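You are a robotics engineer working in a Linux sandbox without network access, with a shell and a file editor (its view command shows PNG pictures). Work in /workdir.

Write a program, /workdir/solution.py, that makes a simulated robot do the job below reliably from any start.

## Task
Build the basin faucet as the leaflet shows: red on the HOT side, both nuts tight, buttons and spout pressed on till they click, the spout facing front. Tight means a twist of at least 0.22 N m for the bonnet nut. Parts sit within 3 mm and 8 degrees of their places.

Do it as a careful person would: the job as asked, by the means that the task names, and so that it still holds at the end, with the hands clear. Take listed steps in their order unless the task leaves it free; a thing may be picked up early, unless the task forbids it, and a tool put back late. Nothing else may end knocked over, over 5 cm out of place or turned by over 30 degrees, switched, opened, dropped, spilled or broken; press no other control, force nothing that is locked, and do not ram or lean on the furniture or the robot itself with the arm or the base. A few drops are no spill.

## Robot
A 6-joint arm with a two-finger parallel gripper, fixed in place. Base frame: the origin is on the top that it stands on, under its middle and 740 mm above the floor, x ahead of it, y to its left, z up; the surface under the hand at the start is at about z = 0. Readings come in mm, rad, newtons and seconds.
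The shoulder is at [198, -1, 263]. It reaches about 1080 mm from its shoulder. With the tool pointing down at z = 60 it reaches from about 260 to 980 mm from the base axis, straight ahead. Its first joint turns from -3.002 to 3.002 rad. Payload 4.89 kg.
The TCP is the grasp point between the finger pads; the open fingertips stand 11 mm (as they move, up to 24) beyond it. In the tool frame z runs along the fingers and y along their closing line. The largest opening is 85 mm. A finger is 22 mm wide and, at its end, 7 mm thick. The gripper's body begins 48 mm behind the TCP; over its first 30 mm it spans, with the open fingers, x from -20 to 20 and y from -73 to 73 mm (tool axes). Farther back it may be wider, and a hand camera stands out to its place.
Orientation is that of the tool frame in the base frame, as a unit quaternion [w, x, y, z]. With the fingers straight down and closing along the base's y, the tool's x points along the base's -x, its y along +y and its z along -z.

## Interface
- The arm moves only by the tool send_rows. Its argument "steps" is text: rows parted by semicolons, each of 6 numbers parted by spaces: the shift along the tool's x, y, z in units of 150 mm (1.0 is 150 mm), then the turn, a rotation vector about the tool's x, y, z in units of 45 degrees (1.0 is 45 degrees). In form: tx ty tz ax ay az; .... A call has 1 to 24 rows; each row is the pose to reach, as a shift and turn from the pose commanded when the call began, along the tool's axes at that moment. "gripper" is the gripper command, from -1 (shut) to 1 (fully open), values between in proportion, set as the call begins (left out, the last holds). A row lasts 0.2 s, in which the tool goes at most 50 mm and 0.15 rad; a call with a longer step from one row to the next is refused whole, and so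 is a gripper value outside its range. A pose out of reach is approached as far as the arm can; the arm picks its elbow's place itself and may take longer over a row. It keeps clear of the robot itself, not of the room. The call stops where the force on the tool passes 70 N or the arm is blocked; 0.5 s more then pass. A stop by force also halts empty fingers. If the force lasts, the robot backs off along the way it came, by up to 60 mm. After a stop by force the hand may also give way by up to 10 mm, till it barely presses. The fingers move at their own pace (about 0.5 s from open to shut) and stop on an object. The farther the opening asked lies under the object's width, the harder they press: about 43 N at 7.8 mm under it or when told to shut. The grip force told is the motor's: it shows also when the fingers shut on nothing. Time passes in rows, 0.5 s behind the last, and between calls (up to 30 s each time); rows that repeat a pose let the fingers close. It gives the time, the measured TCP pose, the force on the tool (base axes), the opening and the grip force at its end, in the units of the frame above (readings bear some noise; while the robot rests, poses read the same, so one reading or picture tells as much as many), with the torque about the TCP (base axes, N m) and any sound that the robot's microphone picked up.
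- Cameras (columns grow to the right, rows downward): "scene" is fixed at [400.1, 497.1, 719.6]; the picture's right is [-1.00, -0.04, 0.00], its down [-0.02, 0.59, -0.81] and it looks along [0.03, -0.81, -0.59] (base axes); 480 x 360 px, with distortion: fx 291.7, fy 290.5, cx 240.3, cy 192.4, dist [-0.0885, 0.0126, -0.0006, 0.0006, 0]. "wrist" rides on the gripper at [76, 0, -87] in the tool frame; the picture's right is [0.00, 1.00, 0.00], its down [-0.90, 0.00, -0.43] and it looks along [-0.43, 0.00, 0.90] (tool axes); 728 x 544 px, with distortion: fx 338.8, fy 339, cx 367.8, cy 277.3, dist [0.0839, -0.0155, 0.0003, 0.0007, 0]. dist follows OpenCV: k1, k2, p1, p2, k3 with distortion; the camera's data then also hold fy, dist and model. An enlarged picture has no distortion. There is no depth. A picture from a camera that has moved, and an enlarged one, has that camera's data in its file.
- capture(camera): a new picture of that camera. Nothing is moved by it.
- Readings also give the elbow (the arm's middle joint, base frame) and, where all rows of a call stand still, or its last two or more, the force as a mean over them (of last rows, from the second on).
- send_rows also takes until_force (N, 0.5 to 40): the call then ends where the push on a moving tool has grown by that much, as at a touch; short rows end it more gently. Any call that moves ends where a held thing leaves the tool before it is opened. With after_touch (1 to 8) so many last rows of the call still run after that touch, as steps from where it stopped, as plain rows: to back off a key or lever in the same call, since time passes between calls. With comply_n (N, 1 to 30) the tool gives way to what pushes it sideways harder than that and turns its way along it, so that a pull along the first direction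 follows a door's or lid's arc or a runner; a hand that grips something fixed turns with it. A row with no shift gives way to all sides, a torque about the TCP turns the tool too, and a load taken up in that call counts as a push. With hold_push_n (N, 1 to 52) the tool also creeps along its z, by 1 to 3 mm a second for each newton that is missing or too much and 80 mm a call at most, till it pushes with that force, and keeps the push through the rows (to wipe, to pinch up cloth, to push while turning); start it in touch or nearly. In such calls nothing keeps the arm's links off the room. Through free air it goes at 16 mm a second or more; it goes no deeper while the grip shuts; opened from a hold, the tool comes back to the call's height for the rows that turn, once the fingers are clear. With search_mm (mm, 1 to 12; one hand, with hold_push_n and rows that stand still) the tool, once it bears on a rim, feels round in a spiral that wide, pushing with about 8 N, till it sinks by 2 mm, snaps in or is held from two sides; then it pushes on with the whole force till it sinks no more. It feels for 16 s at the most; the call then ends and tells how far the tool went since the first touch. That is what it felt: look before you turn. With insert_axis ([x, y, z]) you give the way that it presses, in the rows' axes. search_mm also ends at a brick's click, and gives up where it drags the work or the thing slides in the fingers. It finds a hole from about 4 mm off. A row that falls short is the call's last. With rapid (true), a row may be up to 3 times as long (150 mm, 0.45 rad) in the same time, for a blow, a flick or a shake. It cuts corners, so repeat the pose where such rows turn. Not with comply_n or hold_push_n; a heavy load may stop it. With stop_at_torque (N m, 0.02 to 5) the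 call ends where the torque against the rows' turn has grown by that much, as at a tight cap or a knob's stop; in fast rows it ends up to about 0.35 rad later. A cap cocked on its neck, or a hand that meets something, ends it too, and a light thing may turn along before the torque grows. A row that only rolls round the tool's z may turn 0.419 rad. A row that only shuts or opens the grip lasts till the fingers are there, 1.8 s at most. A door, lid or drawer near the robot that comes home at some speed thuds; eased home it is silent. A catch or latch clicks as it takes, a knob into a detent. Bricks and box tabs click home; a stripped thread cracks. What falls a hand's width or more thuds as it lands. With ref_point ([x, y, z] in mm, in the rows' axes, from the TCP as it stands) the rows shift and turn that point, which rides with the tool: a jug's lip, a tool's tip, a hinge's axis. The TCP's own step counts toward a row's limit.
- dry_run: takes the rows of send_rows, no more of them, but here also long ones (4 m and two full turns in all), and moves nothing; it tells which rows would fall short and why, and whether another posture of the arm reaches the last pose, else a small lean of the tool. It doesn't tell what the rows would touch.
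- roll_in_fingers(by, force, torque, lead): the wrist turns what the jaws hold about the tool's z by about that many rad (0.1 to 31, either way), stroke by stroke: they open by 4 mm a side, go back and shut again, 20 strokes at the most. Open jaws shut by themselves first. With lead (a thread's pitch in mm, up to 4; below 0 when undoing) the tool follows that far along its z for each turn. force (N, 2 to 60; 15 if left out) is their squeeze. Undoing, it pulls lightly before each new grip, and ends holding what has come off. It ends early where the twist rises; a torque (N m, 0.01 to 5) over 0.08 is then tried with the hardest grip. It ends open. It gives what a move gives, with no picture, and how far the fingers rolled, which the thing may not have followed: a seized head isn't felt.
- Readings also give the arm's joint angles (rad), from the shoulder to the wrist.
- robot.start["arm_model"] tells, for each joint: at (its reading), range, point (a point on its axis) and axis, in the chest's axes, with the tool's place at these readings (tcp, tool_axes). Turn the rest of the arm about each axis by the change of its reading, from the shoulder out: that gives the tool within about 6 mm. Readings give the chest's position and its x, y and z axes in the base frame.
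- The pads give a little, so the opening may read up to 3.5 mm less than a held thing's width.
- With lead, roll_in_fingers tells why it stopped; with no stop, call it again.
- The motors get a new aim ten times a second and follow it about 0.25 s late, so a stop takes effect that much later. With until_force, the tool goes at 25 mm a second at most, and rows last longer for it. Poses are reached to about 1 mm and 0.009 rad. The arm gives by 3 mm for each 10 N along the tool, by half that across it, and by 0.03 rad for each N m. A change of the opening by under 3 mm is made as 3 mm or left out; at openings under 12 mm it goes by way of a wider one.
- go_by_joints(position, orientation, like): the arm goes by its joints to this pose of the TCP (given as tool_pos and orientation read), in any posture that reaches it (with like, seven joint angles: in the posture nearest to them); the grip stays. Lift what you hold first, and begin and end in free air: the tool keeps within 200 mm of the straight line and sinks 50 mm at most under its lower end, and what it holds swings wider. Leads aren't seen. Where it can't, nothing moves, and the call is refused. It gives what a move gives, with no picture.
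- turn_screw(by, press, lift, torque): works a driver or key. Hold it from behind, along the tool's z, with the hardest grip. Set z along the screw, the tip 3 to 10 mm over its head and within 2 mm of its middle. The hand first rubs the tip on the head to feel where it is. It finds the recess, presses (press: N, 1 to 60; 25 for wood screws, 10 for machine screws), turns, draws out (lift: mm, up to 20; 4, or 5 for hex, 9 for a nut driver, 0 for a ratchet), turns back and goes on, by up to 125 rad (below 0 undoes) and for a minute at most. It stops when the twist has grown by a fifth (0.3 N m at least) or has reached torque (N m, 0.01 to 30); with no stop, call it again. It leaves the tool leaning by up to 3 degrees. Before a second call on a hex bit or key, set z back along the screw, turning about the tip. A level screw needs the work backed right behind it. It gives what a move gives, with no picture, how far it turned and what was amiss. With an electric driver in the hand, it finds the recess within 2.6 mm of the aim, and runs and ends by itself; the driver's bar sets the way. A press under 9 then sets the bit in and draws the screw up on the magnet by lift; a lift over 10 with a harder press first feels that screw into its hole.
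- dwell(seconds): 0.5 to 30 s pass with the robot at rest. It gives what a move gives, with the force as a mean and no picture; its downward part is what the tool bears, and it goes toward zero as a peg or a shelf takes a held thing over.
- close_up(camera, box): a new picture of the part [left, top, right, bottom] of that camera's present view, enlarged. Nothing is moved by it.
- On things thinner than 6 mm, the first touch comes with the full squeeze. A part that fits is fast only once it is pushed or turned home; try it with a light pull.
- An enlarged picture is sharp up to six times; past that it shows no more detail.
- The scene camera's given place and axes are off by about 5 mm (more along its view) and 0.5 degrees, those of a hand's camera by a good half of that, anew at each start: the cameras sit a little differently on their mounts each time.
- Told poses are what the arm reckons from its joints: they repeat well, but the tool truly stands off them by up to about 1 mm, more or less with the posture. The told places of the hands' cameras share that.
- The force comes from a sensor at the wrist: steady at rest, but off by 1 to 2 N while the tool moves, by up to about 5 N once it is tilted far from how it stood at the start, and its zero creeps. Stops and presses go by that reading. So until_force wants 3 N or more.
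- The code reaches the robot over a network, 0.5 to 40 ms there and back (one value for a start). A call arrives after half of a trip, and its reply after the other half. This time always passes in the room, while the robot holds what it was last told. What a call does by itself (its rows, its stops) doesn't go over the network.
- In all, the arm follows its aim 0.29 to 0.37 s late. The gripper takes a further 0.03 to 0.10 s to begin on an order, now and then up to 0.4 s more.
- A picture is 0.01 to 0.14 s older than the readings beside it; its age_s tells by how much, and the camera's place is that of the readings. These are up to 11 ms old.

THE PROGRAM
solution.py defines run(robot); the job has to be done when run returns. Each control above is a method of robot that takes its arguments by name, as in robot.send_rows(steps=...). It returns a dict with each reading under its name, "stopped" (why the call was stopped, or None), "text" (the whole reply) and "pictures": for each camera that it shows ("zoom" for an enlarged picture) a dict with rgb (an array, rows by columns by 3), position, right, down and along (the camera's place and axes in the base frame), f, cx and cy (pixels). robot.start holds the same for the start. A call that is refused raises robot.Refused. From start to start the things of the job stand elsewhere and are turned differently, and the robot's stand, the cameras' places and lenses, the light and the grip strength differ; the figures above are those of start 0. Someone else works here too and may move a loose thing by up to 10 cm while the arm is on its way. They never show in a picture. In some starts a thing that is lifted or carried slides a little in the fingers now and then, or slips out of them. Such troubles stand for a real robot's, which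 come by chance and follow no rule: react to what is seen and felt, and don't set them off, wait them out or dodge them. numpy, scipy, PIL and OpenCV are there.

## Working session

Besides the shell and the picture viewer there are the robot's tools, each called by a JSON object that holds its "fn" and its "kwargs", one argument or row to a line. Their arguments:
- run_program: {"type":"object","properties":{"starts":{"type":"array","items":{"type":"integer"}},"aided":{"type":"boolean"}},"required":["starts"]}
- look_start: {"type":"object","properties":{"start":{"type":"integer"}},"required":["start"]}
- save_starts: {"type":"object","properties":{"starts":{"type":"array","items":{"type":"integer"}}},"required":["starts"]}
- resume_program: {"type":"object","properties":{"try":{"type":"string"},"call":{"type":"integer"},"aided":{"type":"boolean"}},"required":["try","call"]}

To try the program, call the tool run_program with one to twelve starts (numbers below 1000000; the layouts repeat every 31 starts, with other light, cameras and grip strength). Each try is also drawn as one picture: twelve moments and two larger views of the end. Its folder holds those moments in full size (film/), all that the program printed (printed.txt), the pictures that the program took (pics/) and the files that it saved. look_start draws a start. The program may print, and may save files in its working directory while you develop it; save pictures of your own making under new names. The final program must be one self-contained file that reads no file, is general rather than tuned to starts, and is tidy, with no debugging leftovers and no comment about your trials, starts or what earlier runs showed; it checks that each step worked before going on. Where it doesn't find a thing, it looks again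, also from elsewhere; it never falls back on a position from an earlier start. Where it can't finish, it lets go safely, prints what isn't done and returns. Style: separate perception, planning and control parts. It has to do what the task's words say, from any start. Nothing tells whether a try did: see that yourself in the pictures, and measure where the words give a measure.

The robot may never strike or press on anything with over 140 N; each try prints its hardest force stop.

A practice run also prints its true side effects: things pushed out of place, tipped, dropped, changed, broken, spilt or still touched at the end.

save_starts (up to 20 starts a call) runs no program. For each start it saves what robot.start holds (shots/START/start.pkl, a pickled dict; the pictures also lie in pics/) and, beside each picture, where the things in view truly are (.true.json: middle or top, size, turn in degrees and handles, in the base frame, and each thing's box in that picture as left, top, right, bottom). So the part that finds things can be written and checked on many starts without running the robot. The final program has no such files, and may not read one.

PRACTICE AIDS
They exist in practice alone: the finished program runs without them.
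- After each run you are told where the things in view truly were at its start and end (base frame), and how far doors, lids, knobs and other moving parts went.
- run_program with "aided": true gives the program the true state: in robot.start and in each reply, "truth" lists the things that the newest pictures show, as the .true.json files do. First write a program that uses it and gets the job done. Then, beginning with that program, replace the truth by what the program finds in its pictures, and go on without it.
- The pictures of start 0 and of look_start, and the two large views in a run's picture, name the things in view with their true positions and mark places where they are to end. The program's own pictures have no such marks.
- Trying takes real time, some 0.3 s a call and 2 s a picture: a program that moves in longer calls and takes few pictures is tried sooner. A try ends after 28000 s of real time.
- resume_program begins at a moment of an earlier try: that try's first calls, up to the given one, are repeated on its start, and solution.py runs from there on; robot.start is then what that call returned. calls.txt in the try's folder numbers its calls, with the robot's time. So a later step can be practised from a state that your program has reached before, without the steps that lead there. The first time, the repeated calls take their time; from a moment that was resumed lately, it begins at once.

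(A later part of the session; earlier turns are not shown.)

```bash
cd /workdir; cat src/45_bench.py src/90_run.py; sed -n 1,123p src/00_head.py
```

```text
# =====================================================================================================================
# Perception: what stands where
# =====================================================================================================================

WOOD_BLOCK = ((-105, -50, 0), (105, 50, 28))
BODY_BLOCKS = (WOOD_BLOCK, ((-80, -27, 28), (80, 27, PLATE_TOP)), ((-126, -14, 0), (126, 14, 8)),
               ((-5, 13, PLATE_TOP), (5, 23, GUIDE_TOP)))
RACK_BLOCK = ((-105, -27.5, 0), (105, 27.5, RACK_TOP))
ROBOT_PLATE, ROBOT_PEDESTAL = ((-150, -217, 67), (153, 147, 94)), ((-110, -110, 0), (110, 110, 67))
POST_AT, POST_RADIUS = np.array([-96.0, -174.0]), 48.0  # the post that stands on the robot's plate
TABLE = np.array([(-640, -330, 0), (640, 455, 0)])  # in the body's frame; a wall rises from its back edge
SHELF_FRONT, SHELF_HEIGHT = 270.0, 725.0


def block_skin(block, spacing):
    """Points on the top and the sides of a block."""
    low, high = np.array(block, float)
    points = lattice(*(np.linspace(a, b, int((b - a) / spacing) + 2) for a, b in zip(low, high)))
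    return points[(points[:, :2] == low[:2]).any(1) | (points == high).any(1)]


def leaflet_skin():
    face = on_leaflet(np.linspace(-LEAFLET_HALF, LEAFLET_HALF, 36), np.linspace(0, 1, 25))
    back = face * [1, 1 - LEAFLET_DEPTH / LEAFLET_LEAN, 1] + LEAFLET_DEPTH * Y
    return np.vstack([face, back])


def depth_under_plate(part):
    """How far a part stands in under the overhang of the robot's plate, counted from a finger's width before it."""
    (low, high), place = np.array(ROBOT_PLATE)[:, :2], part.middle[:2]
    return max(0.0, 22 + part.shape.radius - np.maximum(low - place, place - high).max())


class Bench:
    """The large things, the loose parts and the parts that are built in."""

    def __init__(self, body):
        self.body, self.leaflet, self.rack = body, None, None
        self.loose, self.fitted, self.passed_over = [], [], []

    def blocks(self):
        placed = [(self.body, block) for block in BODY_BLOCKS] + [(self.rack, RACK_BLOCK)]
        return [(pose, block) for pose, block in placed if pose is not None]

    def obstacles(self, without=None):
        """Points on everything that the hand must keep clear of, but for the table."""
        along, back = np.arange(*TABLE[:, 0], 25), TABLE[1, 1]
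        clouds = [carry(pose, block_skin(block, 6)) for pose, block in self.blocks()]
        clouds += [carry(self.body, BODY.hull), block_skin(ROBOT_PLATE, 10), block_skin(ROBOT_PEDESTAL, 15),
                   np.array([(*POST_AT, z) + POST_RADIUS * level(angle)
                             for z in range(100, 500, 15) for angle in np.arange(0, 6.2, 0.3)]),
                   carry(self.body, lattice(along, [back], np.arange(0, SHELF_HEIGHT, 25))),
                   carry(self.body, lattice(along, np.arange(SHELF_FRONT, back, 25), [SHELF_HEIGHT]))]
        clouds += [part.hull for part in self.loose + self.fitted if part is not without]
        if self.leaflet is not None:
            clouds.append(carry(self.leaflet, leaflet_skin()))
        return np.vstack(clouds)

    def on_table(self, point):
        local = carry(inverse(self.body), point)[:2]
        return bool((local > TABLE[0, :2]).all() and (local < TABLE[1, :2]).all())

    def racked(self):
        return [part for part in self.loose if part.kind in RACKED and part.lean < 0.5]

    def missing_from_rack(self):
        return [kind for kind in RACKED if all(part.kind != kind for part in self.fitted + self.racked())]

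    def without_known_parts(self, view):
        view = view.copy()
        for part in self.fitted + self.racked():
            view.speckle(part.hull, 3)
        view.speckle(carry(self.body, BODY.hull[BODY.hull[:, 2] > PLATE_TOP + 1]), 3)
        if self.leaflet is not None:
            view.cover(carry(self.leaflet, leaflet_skin()), 4)
        return view

    def update(self, view, middle, radius):
        """Takes in what a view shows of the parts on the table round a place."""
        def inside(point):
            return (self.on_table(point) and np.linalg.norm((point - middle)[:2]) < radius
                    and angle_between(view.eye - point, Z) < 0.95)

        view = self.without_known_parts(view)
        found = [lying_chrome(view, kind, middle, radius) for kind in self.missing_from_rack()]
        found = [part for part in found if part and part.score > SURE_SCORE and self.on_table(part.middle)]
        for pose, block in self.blocks() + [(np.eye(4), ROBOT_PLATE)]:
            view.cover(carry(pose, block_skin(block, 30)), 1)
        for part in self.loose:
            part.score *= 0.9
        remaining = [part for part in self.loose if not has_gone(view, part)]
        self.loose = distinct(remaining + found + parts_in(view, SHAPES, inside))

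    def update_tops(self, view, kind, middle):
        """Takes in the parts of a kind that have come to lie on the faucet's body or on the rack."""
        view = self.without_known_parts(view)
        found = [lying_chrome(view, kind, middle, 150, floor) for floor in (RACK_TOP, PLATE_TOP) if kind in RACKED]
        self.loose += sorted((part for part in found if part and part.score > 0.5), key=by_score)[-1:]
        for pose, (low, high) in self.blocks():
            def inside(point):
                local = carry(inverse(pose), point)[:2]
                return (local > low[:2]).all() and (local < high[:2]).all()

            self.loose = distinct(self.loose + parts_in(view, [kind], inside, high[2]))

    def update_rack(self, views, middle, radius):
        """Finds the rack, and the spout and the rod as far as they stand on it."""
        rack = find_rack(views, middle, radius, self.body)
        if rack is not None:
            former, built_in = self.racked(), [part.kind for part in self.fitted]
            expected = RACKED if self.rack is None else [part.kind for part in former]
            found = [part_on_rack(views, kind, rack) for kind in RACKED if kind not in built_in]
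            self.rack, self.loose = rack, [part for part in self.loose if part not in former]
            self.loose += [part for part in found if part.kind in expected or part.score > 0.4]

    def candidates(self, kind):
        """The loose parts of a kind, the surest first, but for those that are passed over for now."""
        parts = [part for part in self.loose if part.kind == kind
                 and all(np.linalg.norm(part.middle - other.middle) > 12 for other in self.passed_over)]
        return sorted(parts, key=by_score, reverse=True)

    def fitted_at(self, part):
        """The built-in part that this one has been seen as, if any."""
        alike = (other for other in self.fitted if other.kind == part.kind)
        return next((other for other in alike if gap(other.pose, part.pose) < 10), None)

    def forget(self, part):
        self.loose = [other for other in self.loose if other is not part]


# =====================================================================================================================
# The job
# =====================================================================================================================


def run(robot):
    worker, to_do = Worker(robot), list(LEAFLET_STEPS)
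    try:
        worker.find_bench()
        worker.survey()
        while to_do:
            worker.build_in(to_do[0])
            to_do.pop(0)
        worker.check_handles()
    except (*SETBACKS, robot.Refused) as trouble:
        print(f"Giving up: {trouble}.")
    try:
        worker.let_go()
    except (*SETBACKS, robot.Refused) as trouble:
        print(f"The hand couldn't be taken clear: {trouble}.")
    print("Not done: " + ", ".join(seat.name for seat in to_do) + "." if to_do else "The faucet is built.")
"""Builds the basin faucet as its leaflet shows. Lengths are in mm, angles in rad, forces in N."""
from dataclasses import dataclass, replace
from functools import cache, cached_property, partial
from itertools import product, takewhile

import cv2
import numpy as np
from scipy.optimize import minimize
from scipy.spatial import KDTree
from scipy.spatial.distance import cdist
from scipy.spatial.transform import Rotation


class Setback(Exception):
    """A step didn't go as planned."""


SETBACKS = (Setback, ValueError, cv2.error)  # the last two come from fits to pictures that show too little


# =====================================================================================================================
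# Geometry: poses are 4 x 4 matrices
# =====================================================================================================================

X, Y, Z = np.eye(3)
ANY_SPIN = tuple(np.radians(np.arange(0, 360, 15)))
QUARTERS = tuple(np.radians([0, 90, 180, 270]))


def rigid(shift=(0, 0, 0), turn=(0, 0, 0)):
    """The pose made of a shift and a rotation vector."""
    pose = np.eye(4)
    pose[:3, :3] = cv2.Rodrigues(np.array(turn, float))[0]
    pose[:3, 3] = shift
    return pose


UPSIDE_DOWN = rigid(turn=np.pi * Y)


def frame(x_axis, z_axis, origin=(0, 0, 0)):
    """The pose with this z axis and an x axis as near as can be to the given one."""
    z = unit(z_axis)
    y = unit(np.cross(z, x_axis))
    pose = np.eye(4)
    pose[:3] = np.column_stack([np.cross(y, z), y, z, origin])
    return pose


def inverse(pose):
    back = np.eye(4)
    back[:3, :3] = pose[:3, :3].T
    back[:3, 3] = -pose[:3, :3].T @ pose[:3, 3]
    return back


def carry(pose, points):
    return np.asarray(points, float) @ pose[:3, :3].T + pose[:3, 3]


def shifted(pose, shift):
    """The pose moved along the axes of its parent frame."""
    moved = pose.copy()
    moved[:3, 3] += shift
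    return moved


def turn_of(pose):
    return Rotation.from_matrix(pose[:3, :3]).as_rotvec()


def blend(start, end, share):
    """The pose at this share of the straight way from start to end."""
    step = inverse(start) @ end
    return start @ rigid(share * step[:3, 3], share * turn_of(step))


def unit(vectors):
    vectors = np.asarray(vectors, float)
    return vectors / np.maximum(np.linalg.norm(vectors, axis=-1, keepdims=True), 1e-9)


def heading(vector):
    return np.arctan2(vector[1], vector[0])


def level(angle):
    return np.array([np.cos(angle), np.sin(angle), 0.0])


def wrap(angle, period=2 * np.pi):
    return (angle + period / 2) % period - period / 2


def angle_between(first, second):
    return float(np.arccos(np.clip(unit(first) @ unit(second), -1, 1)))


def swung(start, end):
    """How far a pose has turned clockwise round the vertical, going by its level y axis."""
    return wrap(heading(start[:3, 1]) - heading(end[:3, 1]))


def gap(first, second):
    """Level distance between the origins of two poses."""
    return float(np.linalg.norm(first[:2, 3] - second[:2, 3]))


def separation(first, second):
    """How far two poses are apart, with a turn counted as its sweep at 100 mm."""
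    step = inverse(first) @ second
    return float(np.linalg.norm(step[:3, 3]) + 100 * np.linalg.norm(cv2.Rodrigues(step[:3, :3])[0]))


def lattice(xs, ys, zs):
    return np.stack(np.meshgrid(xs, ys, zs, indexing="ij"), -1).reshape(-1, 3).astype(float)


def ramp(values, low, high):
    """0 at low, 1 at high, straight in between."""
    return np.clip((values - low) / (high - low), 0, 1)
```

```bash
cd /workdir; cat dev/tr.sh; ls runs | tail -20; cat runs/069_start162/printed.txt; echo ---; cat runs/069_start165/printed.txt; echo ---; cat runs/069_start164/printed.txt; cat /tmp/f.py; cat dev/x_fault.py
```

```text
#!/bin/bash
# tr.sh run from to [pattern]
awk -v a=$2 -v b=$3 '{n=substr($1,2)+0; if(n>=a&&n<=b)print}' /workdir/runs/$1/trace.txt | grep -E "${4:-.}" | sed -e "s/the commanded pose is now the measured one//; s/the torque grew by the amount asked/TORQUE/; s/'until_force'/uf/; s/'gripper'/g/; s/   */ /g" | cut -c1-${W:-210}
065_start226
065_start227
065_start228
065_start229
065_start230
065_start231
065_start232
065_start233
065_start234
065_start235
067_start234
068_start234
069_start160
069_start161
069_start162
069_start163
069_start164
069_start165
069_start166
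069_start167
spout seal: (injected)
spout seal: there was no room to take the seal
spout seal: there was no room to take the seal
spout seal: there was no room to take the seal
spout seal: there was no room to take the seal
spout seal: (injected)
spout seal: the seal slipped out of the fingers
spout seal: the seal slipped out of the fingers
spout seal: the seal slipped out of the fingers
---
spout seal: (injected)
spout seal: (injected)
spout seal: the seal slipped out of the fingers
spout seal: the seal slipped out of the fingers
spout seal: the seal slipped out of the fingers
---
spout seal: (injected)
spout seal: the seal is no longer where it was
spout seal: no seal was seen clearly
spout seal: no seal was seen clearly
spout seal: no seal was seen clearly
spout seal: no seal was seen clearly
spout seal: no seal was seen clearly
spout seal: no seal was seen clearly
spout seal: no seal was seen clearly
spout seal: no seal was seen clearly
spout seal: no seal was seen clearly
spout seal: no seal was seen clearly
FAILED the spout seal failed 12 times

SEED=3; FAULTS={10:[(0.85,),'drop']}

# ---- fault injection: FAULTS = {step index: [faults]}
import random as _rnd
_PLAN={'cur':[]}
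_mv=Worker.travel
def _travel(self,tool,opening=None):
    arm=self.arm
    if self.grasp and _PLAN['cur'] and self.grasp.can_fit:
        f=_PLAN['cur'].pop(0)
        if f=='drop' or isinstance(f,tuple):
            way=self.route_to(tool,opening); k=max(2,int(len(way)*(f[0] if isinstance(f,tuple) else _R.uniform(0.15,0.85))))
            arm.rows(way[:min(k,24)],None)
            arm.rows(paced([arm.aim,way[min(min(k,24)+2,len(way)-1)]],30,0.13),self.grasp.closed_to+14)
            _p('INJECT drop',_b(self.held().pose[:3,3]))
            arm.rows([arm.aim]*4); arm.grip(0); arm.stopped='the held thing left the tool'
            raise Setback('(injected)')
        if f:
            _p('INJECT slide',f)
            self.grasp.load=Part(self.grasp.load.kind,inverse(arm.pose)@shifted(self.held().pose,f*Z))
    _mv(self,tool,opening)
Worker.travel=_travel
def _run(robot):
    global _R
    _R=_rnd.Random(int(abs(robot.start['tool_pos'][0])*10)+SEED)
    w=Worker(robot); w.find_bench(); w.survey()
    for i,seat in enumerate(LEAFLET_STEPS):
        if i not in FAULTS: continue
        _PLAN['cur']=list(FAULTS[i])
        try: w.build_in(seat)
        except Setback as e:
            print('FAILED',e)
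            break
    w.let_go()
```

```bash
cd /workdir; grep -n "slipped\|INJECT" runs/069_start162/trace.txt | head -20; grep -n "slipped\|INJECT" runs/069_start165/trace.txt | head; wc -l runs/069_start165/trace.txt
```

```text
31:[43 96s] fit_slipped  -> seal@[-330.2 -172.    -2.2] lean2.5 q0.86 
34:[46 103s] INJECT drop [  0.   -5.9 144.8]
143:[163 357s] fit_slipped  -> seal@[-21.4 -68.8  -1.6] lean2.2 q0.82 
146:[166 362s] INJECT drop [ -4.9 -18.8 125.5]
183:[204 419s] fit_slipped  -> seal@[ -91.9 -168.1   -0.1] lean0.3 q0.90 
186:[207 424s] fit_slipped  -> seal@[ -0.6 -10.  138. ] lean8.6 q0.15 
187:[207 424s] SETBACK the seal slipped out of the fingers
212:[233 469s] fit_slipped  -> seal@[ -92.  -168.5   -0.3] lean0.3 q0.86 
215:[236 474s] fit_slipped  -> seal@[ -2.3  -9.1 136.1] lean8.4 q0.14 
216:[236 474s] SETBACK the seal slipped out of the fingers
251:[272 531s] fit_slipped  -> seal@[ -92.6 -169.8   -1.6] lean0.6 q0.79 
254:[275 536s] fit_slipped  -> seal@[ -0.1  -9.6 138.1] lean8.7 q0.15 
255:[275 536s] SETBACK the seal slipped out of the fingers
286:[307 588s] fit_slipped  -> seal@[ -93.4 -173.9   -1.7] lean0.7 q0.78 
290:[310 593s] fit_slipped  -> seal@[ -3.1  -5.6 138.2] lean1.5 q0.82 
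320:[335 631s] fit_slipped  -> seal@[ -38.7 -241.4   -1.5] lean0.7 q0.74 
324:[338 637s] fit_slipped  -> seal@[ -1.6  -8.7 141.7] lean1.1 q0.80 
26:[42 95s] fit_slipped  -> seal@[-369.2  249.9   -1. ] lean0.5 q0.85 
29:[45 104s] INJECT drop [ -0.1  -6.1 170.1]
62:[79 172s] fit_slipped  -> seal@[-34.1 201.6  11.5] lean90.1 q0.84 
86:[100 217s] fit_slipped  -> seal@[-40.4 130.3  14.5] lean90.9 q0.99 
113:[126 273s] fit_slipped  -> seal@[ 12.6 163.2   4.6] lean28.9 q0.51 
116:[129 278s] INJECT drop [-1.4 88.6 59.6]
148:[160 342s] fit_slipped  -> seal@[-38.7 176.9  10.4] lean90.1 q0.80 
173:[182 388s] fit_slipped  -> seal@[-40.7 120.7  13.1] lean91.2 q1.00 
199:[206 435s] fit_slipped  -> seal@[-44.6 115.   10.9] lean84.3 q0.61 
225:[234 482s] fit_slipped  -> seal@[-36.   71.9  -1.4] lean1.1 q0.85 
360 runs/069_start165/trace.txt
```

```bash
cd /workdir; sed -n 170,256p runs/069_start162/trace.txt | cut -c1-190
```

```text
[194 410s]    send 1 {'gripper': -0.32} [ -91.1 -168.4   27.9] j6 0.044 F [-0.2, -0.3, 0.1] Mz 0.02 w 29.2 g 0.1 
[195 411s]    send 1 {'gripper': -0.44} [ -91.1 -168.4   27.9] j6 0.044 F [-0.1, -0.6, 0.3] Mz 0.02 w 24.2 g 0.0 
[196 412s]    send 1 {'gripper': -0.32} [ -91.1 -168.4   27.9] j6 0.044 F [-0.2, -0.6, 0.5] Mz 0.02 w 29.2 g 0.1 
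[197 413s]    send 1 {'gripper': -0.46} [ -91.  -168.4   27.9] j6 0.044 F [-0.5, -0.5, 0.4] Mz 0.02 w 23.8 g 0.9 
[198 414s]    send 1 {'gripper': -0.32} [ -91.  -168.4   27.9] j6 0.044 F [-0.3, -0.5, 0.3] Mz 0.02 w 28.9 g 0.1 
[199 415s]    send 1 {'gripper': -0.48} [ -91.  -168.4   28.1] j6 0.044 F [-0.3, -0.7, 0.8] Mz 0.01 w 19.9 g 2.9 
[200 416s]    send 1 {'gripper': -0.32} [ -91.  -168.4   28.1] j6 0.044 F [-0.2, -0.6, 0.1] Mz 0.02 w 28.9 g 0.1 
[201 417s]    send 1 {'gripper': -0.45} [ -91.  -168.4   28.1] j6 0.044 F [-0.2, -0.5, 0.2] Mz 0.0 w 23.8 g 2.0 
[202 418s]    send 1 {'gripper': -0.32} [ -91.  -168.4   28. ] j6 0.044 F [-0.2, -0.5, 0.1] Mz 0.02 w 28.5 g 0.1 
[203 419s]    send 1 {'gripper': -0.47} [ -91.  -168.4   28. ] j6 0.044 F [-0.2, -0.6, 0.0] Mz 0.02 w 23.0 g 2.1 
[203 419s] pinch <<run_path>.Arm object at 0x7fa2598bef90> 22.80 -> 23.00 
[204 419s]    truth [('t seal', (-91.5, -168.4), 0.0, 0, 60.0)]
[204 419s] fit_in_hand  -> seal@[ -90.8 -168.7    1.5] lean0.0 q0.81 
[204 419s] fit_slipped  -> seal@[ -91.9 -168.1   -0.1] lean0.3 q0.90 
[204 419s] check_load 3.50 -> True 
[207 424s] fit_in_hand  -> seal@[ -1.2  -5.3 144.5] lean0.0 q0.09 
[207 424s] fit_slipped  -> seal@[ -0.6 -10.  138. ] lean8.6 q0.15 
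[207 424s] SETBACK the seal slipped out of the fingers
[210 431s] part_on_axis  -> seal@[ 0.1 -5.9 76. ] lean0.1 q0.14 
[212 435s] part_on_axis  -> seal@[ 0.1 -6.1 76.2] lean0.1 q0.10 
[214 439s] part_on_axis  -> seal@[ 0.  -5.8 75.8] lean0.1 q0.11 
[216 442s] part_on_axis  -> seal@[ 0.  -5.8 75.8] lean0.1 q0.11 
[216 442s] inspect spout seal 30 -> None (1.6s)
[218 445s] bench nut[-139 -134]0.75, blue bu[73 90]0.75, nut[-181  -51]0.74, handle[271 -20]0.71, red but[131 116]0.70, cover[207 106]0.61, cover[ 32 -74]0.61, seal[ -92 -168]0.61, red car[-
[218 445s] search seal [ 550.15 -154.55  133.3 ] -> None (2.6s)
[220 450s]    truth [('t seal', (-91.5, -168.4), 0.0, 0, 60.0)]
[220 450s] bench nut[-139 -134]0.88, seal[ -91 -168]0.73, nut[-181  -51]0.66, cover[ 32 -74]0.61
[221 450s]    truth [('t seal', (-91.5, -168.4), 0.0, 0, 60.0)]
[221 450s] pinpoint  -> seal@[ -90.9 -168.4    0.3] lean0.0 q0.99 
[223 455s]    truth [('t seal', (-91.5, -168.4), 0.0, 0, 60.0)]
[225 459s]    truth [('t seal', (-91.5, -168.4), 0.0, 0, 60.0)]
[225 459s] fit_freely  -> seal@[ -91.  -168.4    1.1] lean0.0 q0.98 
[225 459s] grasps seal@[ -91.  -168.4    1.1] lean0.0 q0.73 spout seal -> [Grasp(c1.1 o43 w25 fit1 tilt0 [ 0.    0.   26.36]), Grasp(c1.2 o43 w25 fit1 tilt0 [ 0.    0.   26.36]), Grasp(c1.2 
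[228 463s]    truth [('t seal', (-91.5, -168.4), 0.0, 0, 60.0)]
[228 463s] pinpoint  -> seal@[ -91.2 -168.4    1.1] lean0.0 q1.00 
[229 464s]    send 2  [ -91.1 -168.3   59.8] j6 -0.478 F [0.5, -0.7, -0.2] Mz 0.04 w 43.3 g 0.1 
[230 466s]    send 8 {'until_force': 6} [ -91.2 -168.4   27.5] j6 -0.478 F [-0.7, -0.3, 0.3] Mz 0.02 w 43.3 g 0.1 
[231 468s]    send 1 {'gripper': -0.32} [ -91.1 -168.4   27.5] j6 -0.478 F [-0.5, -0.3, 0.3] Mz 0.03 w 29.2 g 0.1 
[232 469s]    send 1 {'gripper': -0.46} [ -91.1 -168.4   27.6] j6 -0.478 F [-0.3, -0.2, 0.7] Mz 0.04 w 23.0 g 1.7 
[232 469s] pinch <<run_path>.Arm object at 0x7fa2598bef90> 22.80 -> 23.00 
[233 469s]    truth [('t seal', (-91.5, -168.4), 0.0, 0, 60.0)]
[233 469s] fit_in_hand  -> seal@[ -91.1 -168.1    1. ] lean0.1 q0.76 
[233 469s] fit_slipped  -> seal@[ -92.  -168.5   -0.3] lean0.3 q0.86 
[233 469s] check_load 3.50 -> True 
[236 474s] fit_in_hand  -> seal@[ -1.   -5.1 145. ] lean0.1 q0.09 
[236 474s] fit_slipped  -> seal@[ -2.3  -9.1 136.1] lean8.4 q0.14 
[236 474s] SETBACK the seal slipped out of the fingers
[239 481s] part_on_axis  -> seal@[ 0.2 -5.9 75.5] lean0.1 q0.14 
[241 485s] part_on_axis  -> seal@[ 0.1 -6.1 75.9] lean0.1 q0.10 
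[243 489s] part_on_axis  -> seal@[ 0.2 -5.8 75.3] lean0.1 q0.11 
[245 493s] part_on_axis  -> seal@[ 0.2 -5.8 75.3] lean0.1 q0.11 
[245 493s] inspect spout seal 30 -> None (1.8s)
[247 495s] bench nut[-139 -134]0.79, blue bu[72 90]0.74, red but[131 116]0.70, nut[-181  -52]0.66, handle[271 -19]0.65, cover[207 106]0.64, seal[ -91 -169]0.61, cover[ 32 -74]0.55, red car[-
[247 495s] search seal [ 549.65 -154.15  133.4 ] -> None (3.0s)
[249 501s]    truth [('t seal', (-91.5, -169.4), 0.0, 0, 59.0)]
[249 501s] bench nut[-139 -134]0.89, seal[ -91 -169]0.72, cover[ 32 -74]0.62, nut[-181  -52]0.59
[250 501s]    truth [('t seal', (-91.5, -169.4), 0.0, 0, 59.0)]
[250 501s] pinpoint  -> seal@[ -90.6 -169.4    0.3] lean0.0 q1.00 
[252 506s]    truth [('t seal', (-91.5, -169.4), 0.0, 0, 59.0)]
[254 510s]    truth [('t seal', (-91.5, -169.4), 0.0, 0, 59.0)]
[254 510s] fit_freely  -> seal@[ -90.9 -169.1    1.4] lean0.0 q0.94 
[254 510s] grasps seal@[ -90.9 -169.1    1.4] lean0.0 q0.72 spout seal -> [Grasp(c1.0 o43 w25 fit1 tilt0 [ 0.    0.   26.36]), Grasp(c1.0 o43 w25 fit1 tilt0 [ 0.    0.   26.36]), Grasp(c1.0 
[257 514s]    truth [('t seal', (-91.5, -169.4), 0.0, 0, 59.0)]
[257 514s] pinpoint  -> seal@[ -90.9 -169.3    1.4] lean0.0 q1.00 
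[258 515s]    send 2  [ -91.4 -169.    59.5] j6 -0.482 F [-0.4, 0.2, 0.1] Mz 0.02 w 43.3 g 0.0 
[259 518s]    send 8 {'until_force': 6} [ -91.4 -169.4   27.6] j6 -0.48 F [0.1, -0.2, -0.2] Mz 0.02 w 43.3 g 0.0 
[260 519s]    send 1 {'gripper': -0.32} [ -91.3 -169.4   27.5] j6 -0.48 F [0.2, -0.2, 0.0] Mz 0.02 w 29.2 g 0.1 
[261 520s]    send 1 {'gripper': -0.46} [ -91.3 -169.5   27.6] j6 -0.48 F [-0.1, -0.1, 0.2] Mz 0.02 w 21.4 g 1.9 
[262 521s]    send 1 {'gripper': -0.32} [ -91.3 -169.5   27.6] j6 -0.48 F [0.2, -0.2, -0.1] Mz 0.02 w 28.5 g 0.1 
[263 522s]    send 1 {'gripper': -0.44} [ -91.3 -169.5   27.6] j6 -0.48 F [0.1, -0.5, 0.0] Mz 0.01 w 24.2 g 1.4 
[264 523s]    send 1 {'gripper': -0.32} [ -91.3 -169.5   27.6] j6 -0.48 F [0.1, -0.1, -0.3] Mz 0.02 w 28.9 g 0.0 
[265 524s]    send 1 {'gripper': -0.46} [ -91.3 -169.5   27.6] j6 -0.48 F [0.0, -0.4, -0.2] Mz 0.02 w 23.8 g 2.1 
[266 525s]    send 1 {'gripper': -0.32} [ -91.3 -169.5   27.6] j6 -0.48 F [-0.2, -0.2, 0.0] Mz 0.03 w 29.2 g 0.0 
[267 526s]    send 1 {'gripper': -0.48} [ -91.3 -169.6   27.8] j6 -0.48 F [-0.1, -0.3, 0.3] Mz 0.02 w 20.7 g 3.3 
[268 528s]    send 1 {'gripper': -0.32} [ -91.3 -169.6   27.7] j6 -0.48 F [-0.3, -0.4, -0.1] Mz 0.03 w 28.9 g 0.0 
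[269 529s]    send 1 {'gripper': -0.46} [ -91.2 -169.6   27.7] j6 -0.482 F [0.1, -0.3, 0.1] Mz 0.02 w 24.2 g 1.1 
[270 530s]    send 1 {'gripper': -0.32} [ -91.2 -169.6   27.7] j6 -0.482 F [0.0, -0.3, 0.2] Mz 0.02 w 29.2 g 0.1 
[271 531s]    send 1 {'gripper': -0.48} [ -91.2 -169.6   27.7] j6 -0.482 F [-0.2, -0.3, 0.2] Mz 0.01 w 22.2 g 0.7 
[271 531s] pinch <<run_path>.Arm object at 0x7fa2598bef90> 22.80 -> 22.20 
[272 531s]    truth [('t seal', (-91.5, -169.4), 0.0, 0, 60.0)]
[272 531s] fit_in_hand  -> seal@[ -90.6 -168.8    1.4] lean0.0 q0.75 
[272 531s] fit_slipped  -> seal@[ -92.6 -169.8   -1.6] lean0.6 q0.79 
[272 531s] check_load 3.50 -> True 
[275 536s] fit_in_hand  -> seal@[ -0.5  -5.4 145. ] lean0.3 q0.08 
[275 536s] fit_slipped  -> seal@[ -0.1  -9.6 138.1] lean8.7 q0.15 
[275 536s] SETBACK the seal slipped out of the fingers
[278 543s] part_on_axis  -> seal@[ 0.2 -6.1 75.6] lean0.1 q0.13 
```

```bash
cd /workdir; cat runs/069_start165/printed.txt; sed -n 140,260p runs/069_start165/trace.txt | cut -c1-170 | grep -v "^\[.*parts_in" | head -120
```

```text
spout seal: (injected)
spout seal: (injected)
spout seal: the seal slipped out of the fingers
spout seal: the seal slipped out of the fingers
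spout seal: the seal slipped out of the fingers
[155 336s] pinpoint  -> seal@[-38.6 177.5  13.3] lean90.0 q0.96 
[156 337s]    send 2  [-50.  155.9  72.6] j6 -1.885 F [-0.8, -0.4, 1.2] Mz 0.08 w 43.2 g 0.0 
[157 340s]    send 10 {'until_force': 6} [-43.6 166.7  33.7] j6 -1.904 F [-0.9, -0.5, 1.2] Mz 0.07 w 43.2 g 0.1 
[158 341s]    send 1 {'gripper': -0.32} [-43.6 166.7  33.7] j6 -1.915 F [-1.0, -0.3, 1.1] Mz 0.08 w 29.2 g 0.0 
[159 342s]    send 1 {'gripper': -0.46} [-43.6 166.7  33.7] j6 -1.915 F [-1.0, -0.6, 1.2] Mz 0.07 w 22.8 g 2.3 
[159 342s] pinch <<run_path>.Arm object at 0x7f19ea2bef90> 22.80 -> 22.80 
[160 342s]    truth [('t seal', (-41.5, 174.5), 0.0, 90, -25.0)]
[160 342s] fit_in_hand  -> seal@[-38.9 177.9  13.4] lean89.9 q0.74 
[160 342s] fit_slipped  -> seal@[-38.7 176.9  10.4] lean90.1 q0.80 
[160 342s] check_load 3.50 -> True 
[163 351s]    send 2  [-40.3 131.9  62.8] j6 0.621 F [0.0, 0.6, -1.1] Mz 0.02 w 22.8 g 1.5 
[164 352s]    send 2  [-40.4 132.   63. ] j6 0.621 F [0.2, 0.4, -1.1] Mz 0.03 w 22.8 g 1.6 
[164 352s] bring spout seal -> Placing(c26.1 o43 seat0 [-40.  120.   12.5]) 
[165 355s]    send 15 {'until_force': 4} [-40.4 132.4  26.6] j6 0.621 F [0.1, 0.6, 0.3] Mz 0.02 w 22.8 g 0.3 stopped in row 12: touch
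[166 356s]    send 1 {'gripper': 0.01} [-40.4 132.4  26.6] j6 0.621 F [0.4, 0.8, -0.8] Mz 0.02 w 43.7 g 0.0 
[167 358s] set_down Placing(c26.1 o43 seat0 [-40.  120.   12.5]) -> None 
[169 360s]    truth [('t seal', (-41.4, 125.5), -3.0, 90, -180.0)]
[169 360s]    odd [('t seal', (-41.4, 125.5), [-3.0, 27.0], 90, -180.0)]
[169 360s] bench blue bu[129 150]0.76, seal[-40 126]0.73 L90, cover[ 44 162]0.71, rod[-214   65]0.11, spout[-153   93]0.11
[170 360s]    truth [('t seal', (-41.4, 125.5), -3.0, 90, -180.0)]
[170 360s] pinpoint  -> seal@[-40.5 121.1  12.5] lean90.0 q0.95 
[172 364s]    truth [('t seal', (-41.4, 125.5), -3.0, 90, -180.0)]
[174 369s]    truth [('t seal', (-41.4, 125.5), -3.0, 90, -180.0)]
[174 369s] fit_freely  -> seal@[-40.5 120.9  13.2] lean89.8 q0.73 
[174 369s] grasps seal@[-40.5 120.9  13.2] lean89.8 q0.73 spout seal -> [Grasp(c34.8 o43 w25 fit0 tilt54 [-1.95 -0.   24.29]), Grasp(c35.9 o43 w25 fit0 tilt54 [ 4.05 -0. 
[177 382s] pinpoint  -> seal@[-40.9 121.1  13.2] lean89.8 q0.98 
[178 383s]    send 2  [-40.3 157.1  66.4] j6 0.487 F [0.5, 1.5, -2.2] Mz 0.04 w 43.7 g 0.0 
[179 385s]    send 10 {'until_force': 6} [-40.8 133.9  33.4] j6 0.504 F [0.8, 1.0, -2.5] Mz 0.05 w 43.7 g 0.0 
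[180 386s]    send 1 {'gripper': -0.32} [-40.8 133.8  33.4] j6 0.504 F [1.0, 1.3, -2.4] Mz 0.07 w 28.3 g 0.1 
[181 388s]    send 1 {'gripper': -0.46} [-40.8 133.9  33.6] j6 0.504 F [0.7, 0.8, -2.5] Mz 0.04 w 22.8 g 1.1 
[181 388s] pinch <<run_path>.Arm object at 0x7f19ea2bef90> 22.80 -> 22.80 
[182 388s]    truth [('t seal', (-41.4, 125.5), -3.0, 90, -180.0)]
[182 388s] fit_in_hand  -> seal@[-40.9 120.9  13.4] lean89.8 q1.00 
[182 388s] fit_slipped  -> seal@[-40.7 120.7  13.1] lean91.2 q1.00 
[182 388s] check_load 3.50 -> True 
[185 394s]    send 2  [-30.4 128.8  62.8] j6 1.213 F [0.8, 1.2, -1.3] Mz -0.06 w 22.8 g 0.6 
[185 394s] bring spout seal -> Placing(c25.8 o43 seat0 [-40.  120.   12.5]) 
[186 397s]    send 15 {'until_force': 4} [-30.7 129.   35.5] j6 1.213 F [0.5, 1.4, -1.5] Mz -0.09 w 23.2 g 0.7 stopped in row 9: touch
[187 398s]    send 1 {'gripper': 0.01} [-30.6 128.9  36.5] j6 1.213 F [0.5, 1.4, -1.8] Mz -0.09 w 42.8 g 0.0 
[188 399s] set_down Placing(c25.8 o43 seat0 [-40.  120.   12.5]) -> None 
[190 402s]    truth [('t seal', (-37.4, 123.5), -3.0, 90, 135.0)]
[190 402s]    odd [('t seal', (-37.4, 123.5), [-3.0, 27.0], 90, 135.0)]
[190 402s] bench blue bu[129 150]0.73, seal[-37 123]0.72 L90, cover[ 44 162]0.64, rod[-214   65]0.10, spout[-153   93]0.09
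[191 402s]    truth [('t seal', (-37.4, 123.5), -3.0, 90, 135.0)]
[191 402s] pinpoint  -> seal@[-40.  120.   12.5] lean90.0 q0.99 
[193 407s]    truth [('t seal', (-37.4, 123.5), -3.0, 90, 135.0)]
[195 412s]    truth [('t seal', (-37.4, 123.5), -3.0, 90, 135.0)]
[195 412s] fit_freely  -> seal@[-40.2 119.7  13.4] lean89.7 q0.96 
[195 412s] grasps seal@[-40.2 119.7  13.4] lean89.7 q0.72 spout seal -> [Grasp(c19.8 o43 w25 fit0 tilt45 [ 2.46 -0.   24.89]), Grasp(c20.0 o43 w25 fit0 tilt45 [-2.46 -0. 
[199 427s] pinpoint  -> seal@[-39.2 120.5  13.4] lean89.7 q0.98 
[200 428s]    send 2  [ -8.7 150.6  60.2] j6 -2.079 F [0.6, 1.8, -1.5] Mz -0.11 w 42.8 g 0.1 
[201 430s]    send 9 {'until_force': 6} [-27.8 131.7  32.8] j6 -2.028 F [0.0, 1.5, -1.5] Mz -0.14 w 42.8 g 0.0 
[202 431s]    send 1 {'gripper': -0.32} [-27.8 131.7  32.7] j6 -2.028 F [0.1, 1.5, -1.8] Mz -0.13 w 28.8 g 0.0 
[203 432s]    send 1 {'gripper': -0.46} [-27.8 131.7  32.8] j6 -2.028 F [-0.1, 1.7, -1.4] Mz -0.15 w 23.7 g 1.9 
[204 434s]    send 1 {'gripper': -0.32} [-27.8 131.7  32.7] j6 -2.028 F [0.2, 1.3, -1.7] Mz -0.11 w 29.2 g 0.1 
[205 435s]    send 1 {'gripper': -0.48} [-27.8 131.7  32.9] j6 -2.028 F [0.0, 1.3, -1.1] Mz -0.14 w 23.2 g 1.7 
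[205 435s] pinch <<run_path>.Arm object at 0x7f19ea2bef90> 22.80 -> 23.20 
[206 435s]    truth [('t seal', (-37.4, 123.5), -3.0, 90, 135.0)]
[206 435s] fit_in_hand  -> seal@[-39.2 121.   13.1] lean89.7 q0.53 
[206 435s] fit_slipped  -> seal@[-44.6 115.   10.9] lean84.3 q0.61 
[206 435s] check_load 3.50 -> True 
[210 447s]    send 2  [-20.8 120.4  56.7] j6 2.185 F [-0.5, 1.0, 0.9] Mz -0.11 w 22.3 g 0.0 
[210 447s] bring spout seal -> Placing(c12.5 o43 seat0 [-40.  120.   11.1]) 
[211 449s]    send 14 {'until_force': 4} [-20.4 120.5  25.4] j6 2.185 F [-0.5, 1.0, 1.6] Mz -0.12 w 22.3 g 0.1 stopped in row 10: touch
[212 450s]    send 1 {'gripper': 0.01} [-20.4 120.5  25.4] j6 2.185 F [-0.2, 1.1, 0.5] Mz -0.12 w 43.2 g 0.1 
[213 452s] set_down Placing(c12.5 o43 seat0 [-40.  120.   11.1]) -> None 
[215 455s] bench blue bu[128 150]0.68, seal[-35  73]0.65, cover[ 44 162]0.58, rod[-214   65]0.09, spout[-153   93]0.09
[216 455s] pinpoint  -> seal@[-35.2  73.6   0. ] lean0.0 q0.99 
[220 463s] fit_freely  -> seal@[-35.7  73.7   1.2] lean0.0 q0.85 
[220 463s] grasps seal@[-35.7  73.7   1.2] lean0.0 q0.65 spout seal -> [Grasp(c1.2 o43 w25 fit1 tilt0 [ 0.   -0.   26.36]), Grasp(c1.2 o43 w25 fit1 tilt0 [ 0.    0.   26.
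[223 471s]    truth [('t seal', (-36.4, 74.5), 0.0, 0, -1.0)]
[223 471s] pinpoint  -> seal@[-35.   73.6   1.2] lean0.0 q0.98 
[224 472s]    send 2  [-35.1  73.5  60. ] j6 -2.093 F [-0.2, -0.3, 0.3] Mz 0.02 w 43.2 g 0.0 
[225 474s]    send 8 {'until_force': 6} [-35.4  73.9  27.9] j6 -2.093 F [0.0, 0.1, 0.3] Mz 0.02 w 43.2 g 0.0 
[226 475s]    send 1 {'gripper': -0.32} [-35.4  73.9  27.9] j6 -2.093 F [0.2, 0.0, 0.5] Mz 0.02 w 29.2 g 0.0 
[227 476s]    send 1 {'gripper': -0.46} [-35.4  73.9  28. ] j6 -2.093 F [0.0, -0.1, 0.6] Mz 0.01 w 21.2 g 2.0 
[228 477s]    send 1 {'gripper': -0.32} [-35.4  73.9  27.9] j6 -2.093 F [0.3, 0.1, 0.3] Mz 0.02 w 29.2 g 0.2 
[229 478s]    send 1 {'gripper': -0.44} [-35.4  73.9  28. ] j6 -2.093 F [0.2, 0.1, 0.2] Mz 0.02 w 23.9 g 0.1 
[230 479s]    send 1 {'gripper': -0.32} [-35.4  73.9  28. ] j6 -2.093 F [0.2, 0.0, 0.6] Mz 0.01 w 29.2 g 0.0 
[231 480s]    send 1 {'gripper': -0.46} [-35.4  73.9  28. ] j6 -2.093 F [0.4, 0.1, 0.4] Mz 0.01 w 23.7 g 0.8 
[232 481s]    send 1 {'gripper': -0.32} [-35.4  73.9  27.9] j6 -2.093 F [0.0, 0.0, 0.5] Mz 0.02 w 28.3 g 0.0 
[233 482s]    send 1 {'gripper': -0.47} [-35.4  73.8  28.2] j6 -2.093 F [-0.2, 0.0, 1.3] Mz 0.02 w 23.2 g 1.0 
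[233 482s] pinch <<run_path>.Arm object at 0x7f19ea2bef90> 22.80 -> 23.20 
[234 482s]    truth [('t seal', (-36.4, 74.5), 0.0, 0, 0.0)]
[234 482s] fit_in_hand  -> seal@[-35.3  73.7   1.2] lean0.0 q0.76 
[234 482s] fit_slipped  -> seal@[-36.   71.9  -1.4] lean1.1 q0.85 
[234 482s] check_load 3.50 -> True 
[237 487s] fit_in_hand  -> seal@[  0.3  -5.5 144.8] lean0.0 q0.00 
[237 487s] fit_slipped  -> seal@[ -1.6  -1.2 132.8] lean0.3 q0.03 
[237 487s] SETBACK the seal slipped out of the fingers
[240 491s] part_on_axis  -> seal@[-0.  -5.8 71.5] lean0.0 q0.07 
[242 494s] part_on_axis  -> seal@[ 0.4 -6.2 70.8] lean0.1 q0.05 
[244 498s] part_on_axis  -> seal@[-0.1 -5.9 73.8] lean0.0 q0.09 
[246 502s] part_on_axis  -> seal@[ 0.  -5.9 75.2] lean0.1 q0.12 
[246 502s] inspect spout seal 30 -> None (1.7s)
[248 504s] bench handle[191 -28]0.77, blue bu[130 151]0.71, cover[ 43 161]0.57, seal[-36  73]0.53, nut[-106 -131]0.49, nut[-284  -50]0.37, cover[310  37]0.22 L90, blue ca
[248 504s] search seal [ 549.74 -253.38  133.6 ] -> None (1.9s)
[250 509s]    truth [('t seal', (-36.4, 73.5), 0.0, 0, 0.0)]
[250 509s] bench seal[-36  74]0.72, blue bu[130 151]0.64, cover[ 44 162]0.59, nut[-106 -131]0.44, rod[-214   65]0.07, spout[-153   93]0.07
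[251 509s]    truth [('t seal', (-36.4, 73.5), 0.0, 0, 0.0)]
[251 509s] pinpoint  -> seal@[-35.4  73.9   0. ] lean0.0 q0.95 
[253 513s]    truth [('t seal', (-36.4, 73.5), 0.0, 0, 0.0)]
[255 518s]    truth [('t seal', (-36.4, 73.5), 0.0, 0, 0.0)]
[255 518s] fit_freely  -> seal@[-35.7  73.6   1.1] lean0.0 q0.95 
[255 518s] grasps seal@[-35.7  73.6   1.1] lean0.0 q0.72 spout seal -> [Grasp(c1.5 o43 w25 fit1 tilt0 [ 0.   -0.   26.36]), Grasp(c1.5 o43 w25 fit1 tilt0 [ 0.    0.   26.
[259 531s]    truth [('t seal', (-36.4, 73.5), 0.0, 0, 0.0)]
[259 531s] pinpoint  -> seal@[-35.4  73.6   1.1] lean0.0 q0.97 
[260 532s]    send 2  [-35.8  73.8  59.9] j6 -2.093 F [0.1, -0.4, 0.5] Mz 0.02 w 43.2 g 0.0 
[261 535s]    send 8 {'until_force': 6} [-36.   73.9  27.4] j6 -2.093 F [0.1, -0.2, 0.8] Mz 0.03 w 43.2 g 0.0 
[262 536s]    send 1 {'gripper': -0.32} [-36.   73.9  27.4] j6 -2.093 F [0.4, -0.2, 0.7] Mz 0.03 w 29.2 g 0.1 
[263 537s]    send 1 {'gripper': -0.46} [-36.   73.8  27.6] j6 -2.093 F [0.0, -0.4, 0.5] Mz 0.03 w 22.8 g 1.8 
[263 537s] pinch <<run_path>.Arm object at 0x7f19ea2bef90> 22.80 -> 22.80 
[264 537s]    truth [('t seal', (-36.4, 74.5), 0.0, 0, 0.0)]
[264 537s] fit_in_hand  -> seal@[-35.4  73.4   1.1] lean0.1 q0.73 
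[264 537s] fit_slipped  -> seal@[-36.2  71.4  -1.9] lean1.1 q0.81 
[264 537s] check_load 3.50 -> True 
[267 541s] fit_in_hand  -> seal@[ -0.2  -6.4 145. ] lean0.1 q0.00 
[267 541s] fit_slipped  -> seal@[  2.    0.4 143. ] lean20.6 q0.01 
[267 541s] SETBACK the seal slipped out of the fingers
[270 545s] part_on_axis  -> seal@[ 0.1 -5.9 72. ] lean0.0 q0.06 
```

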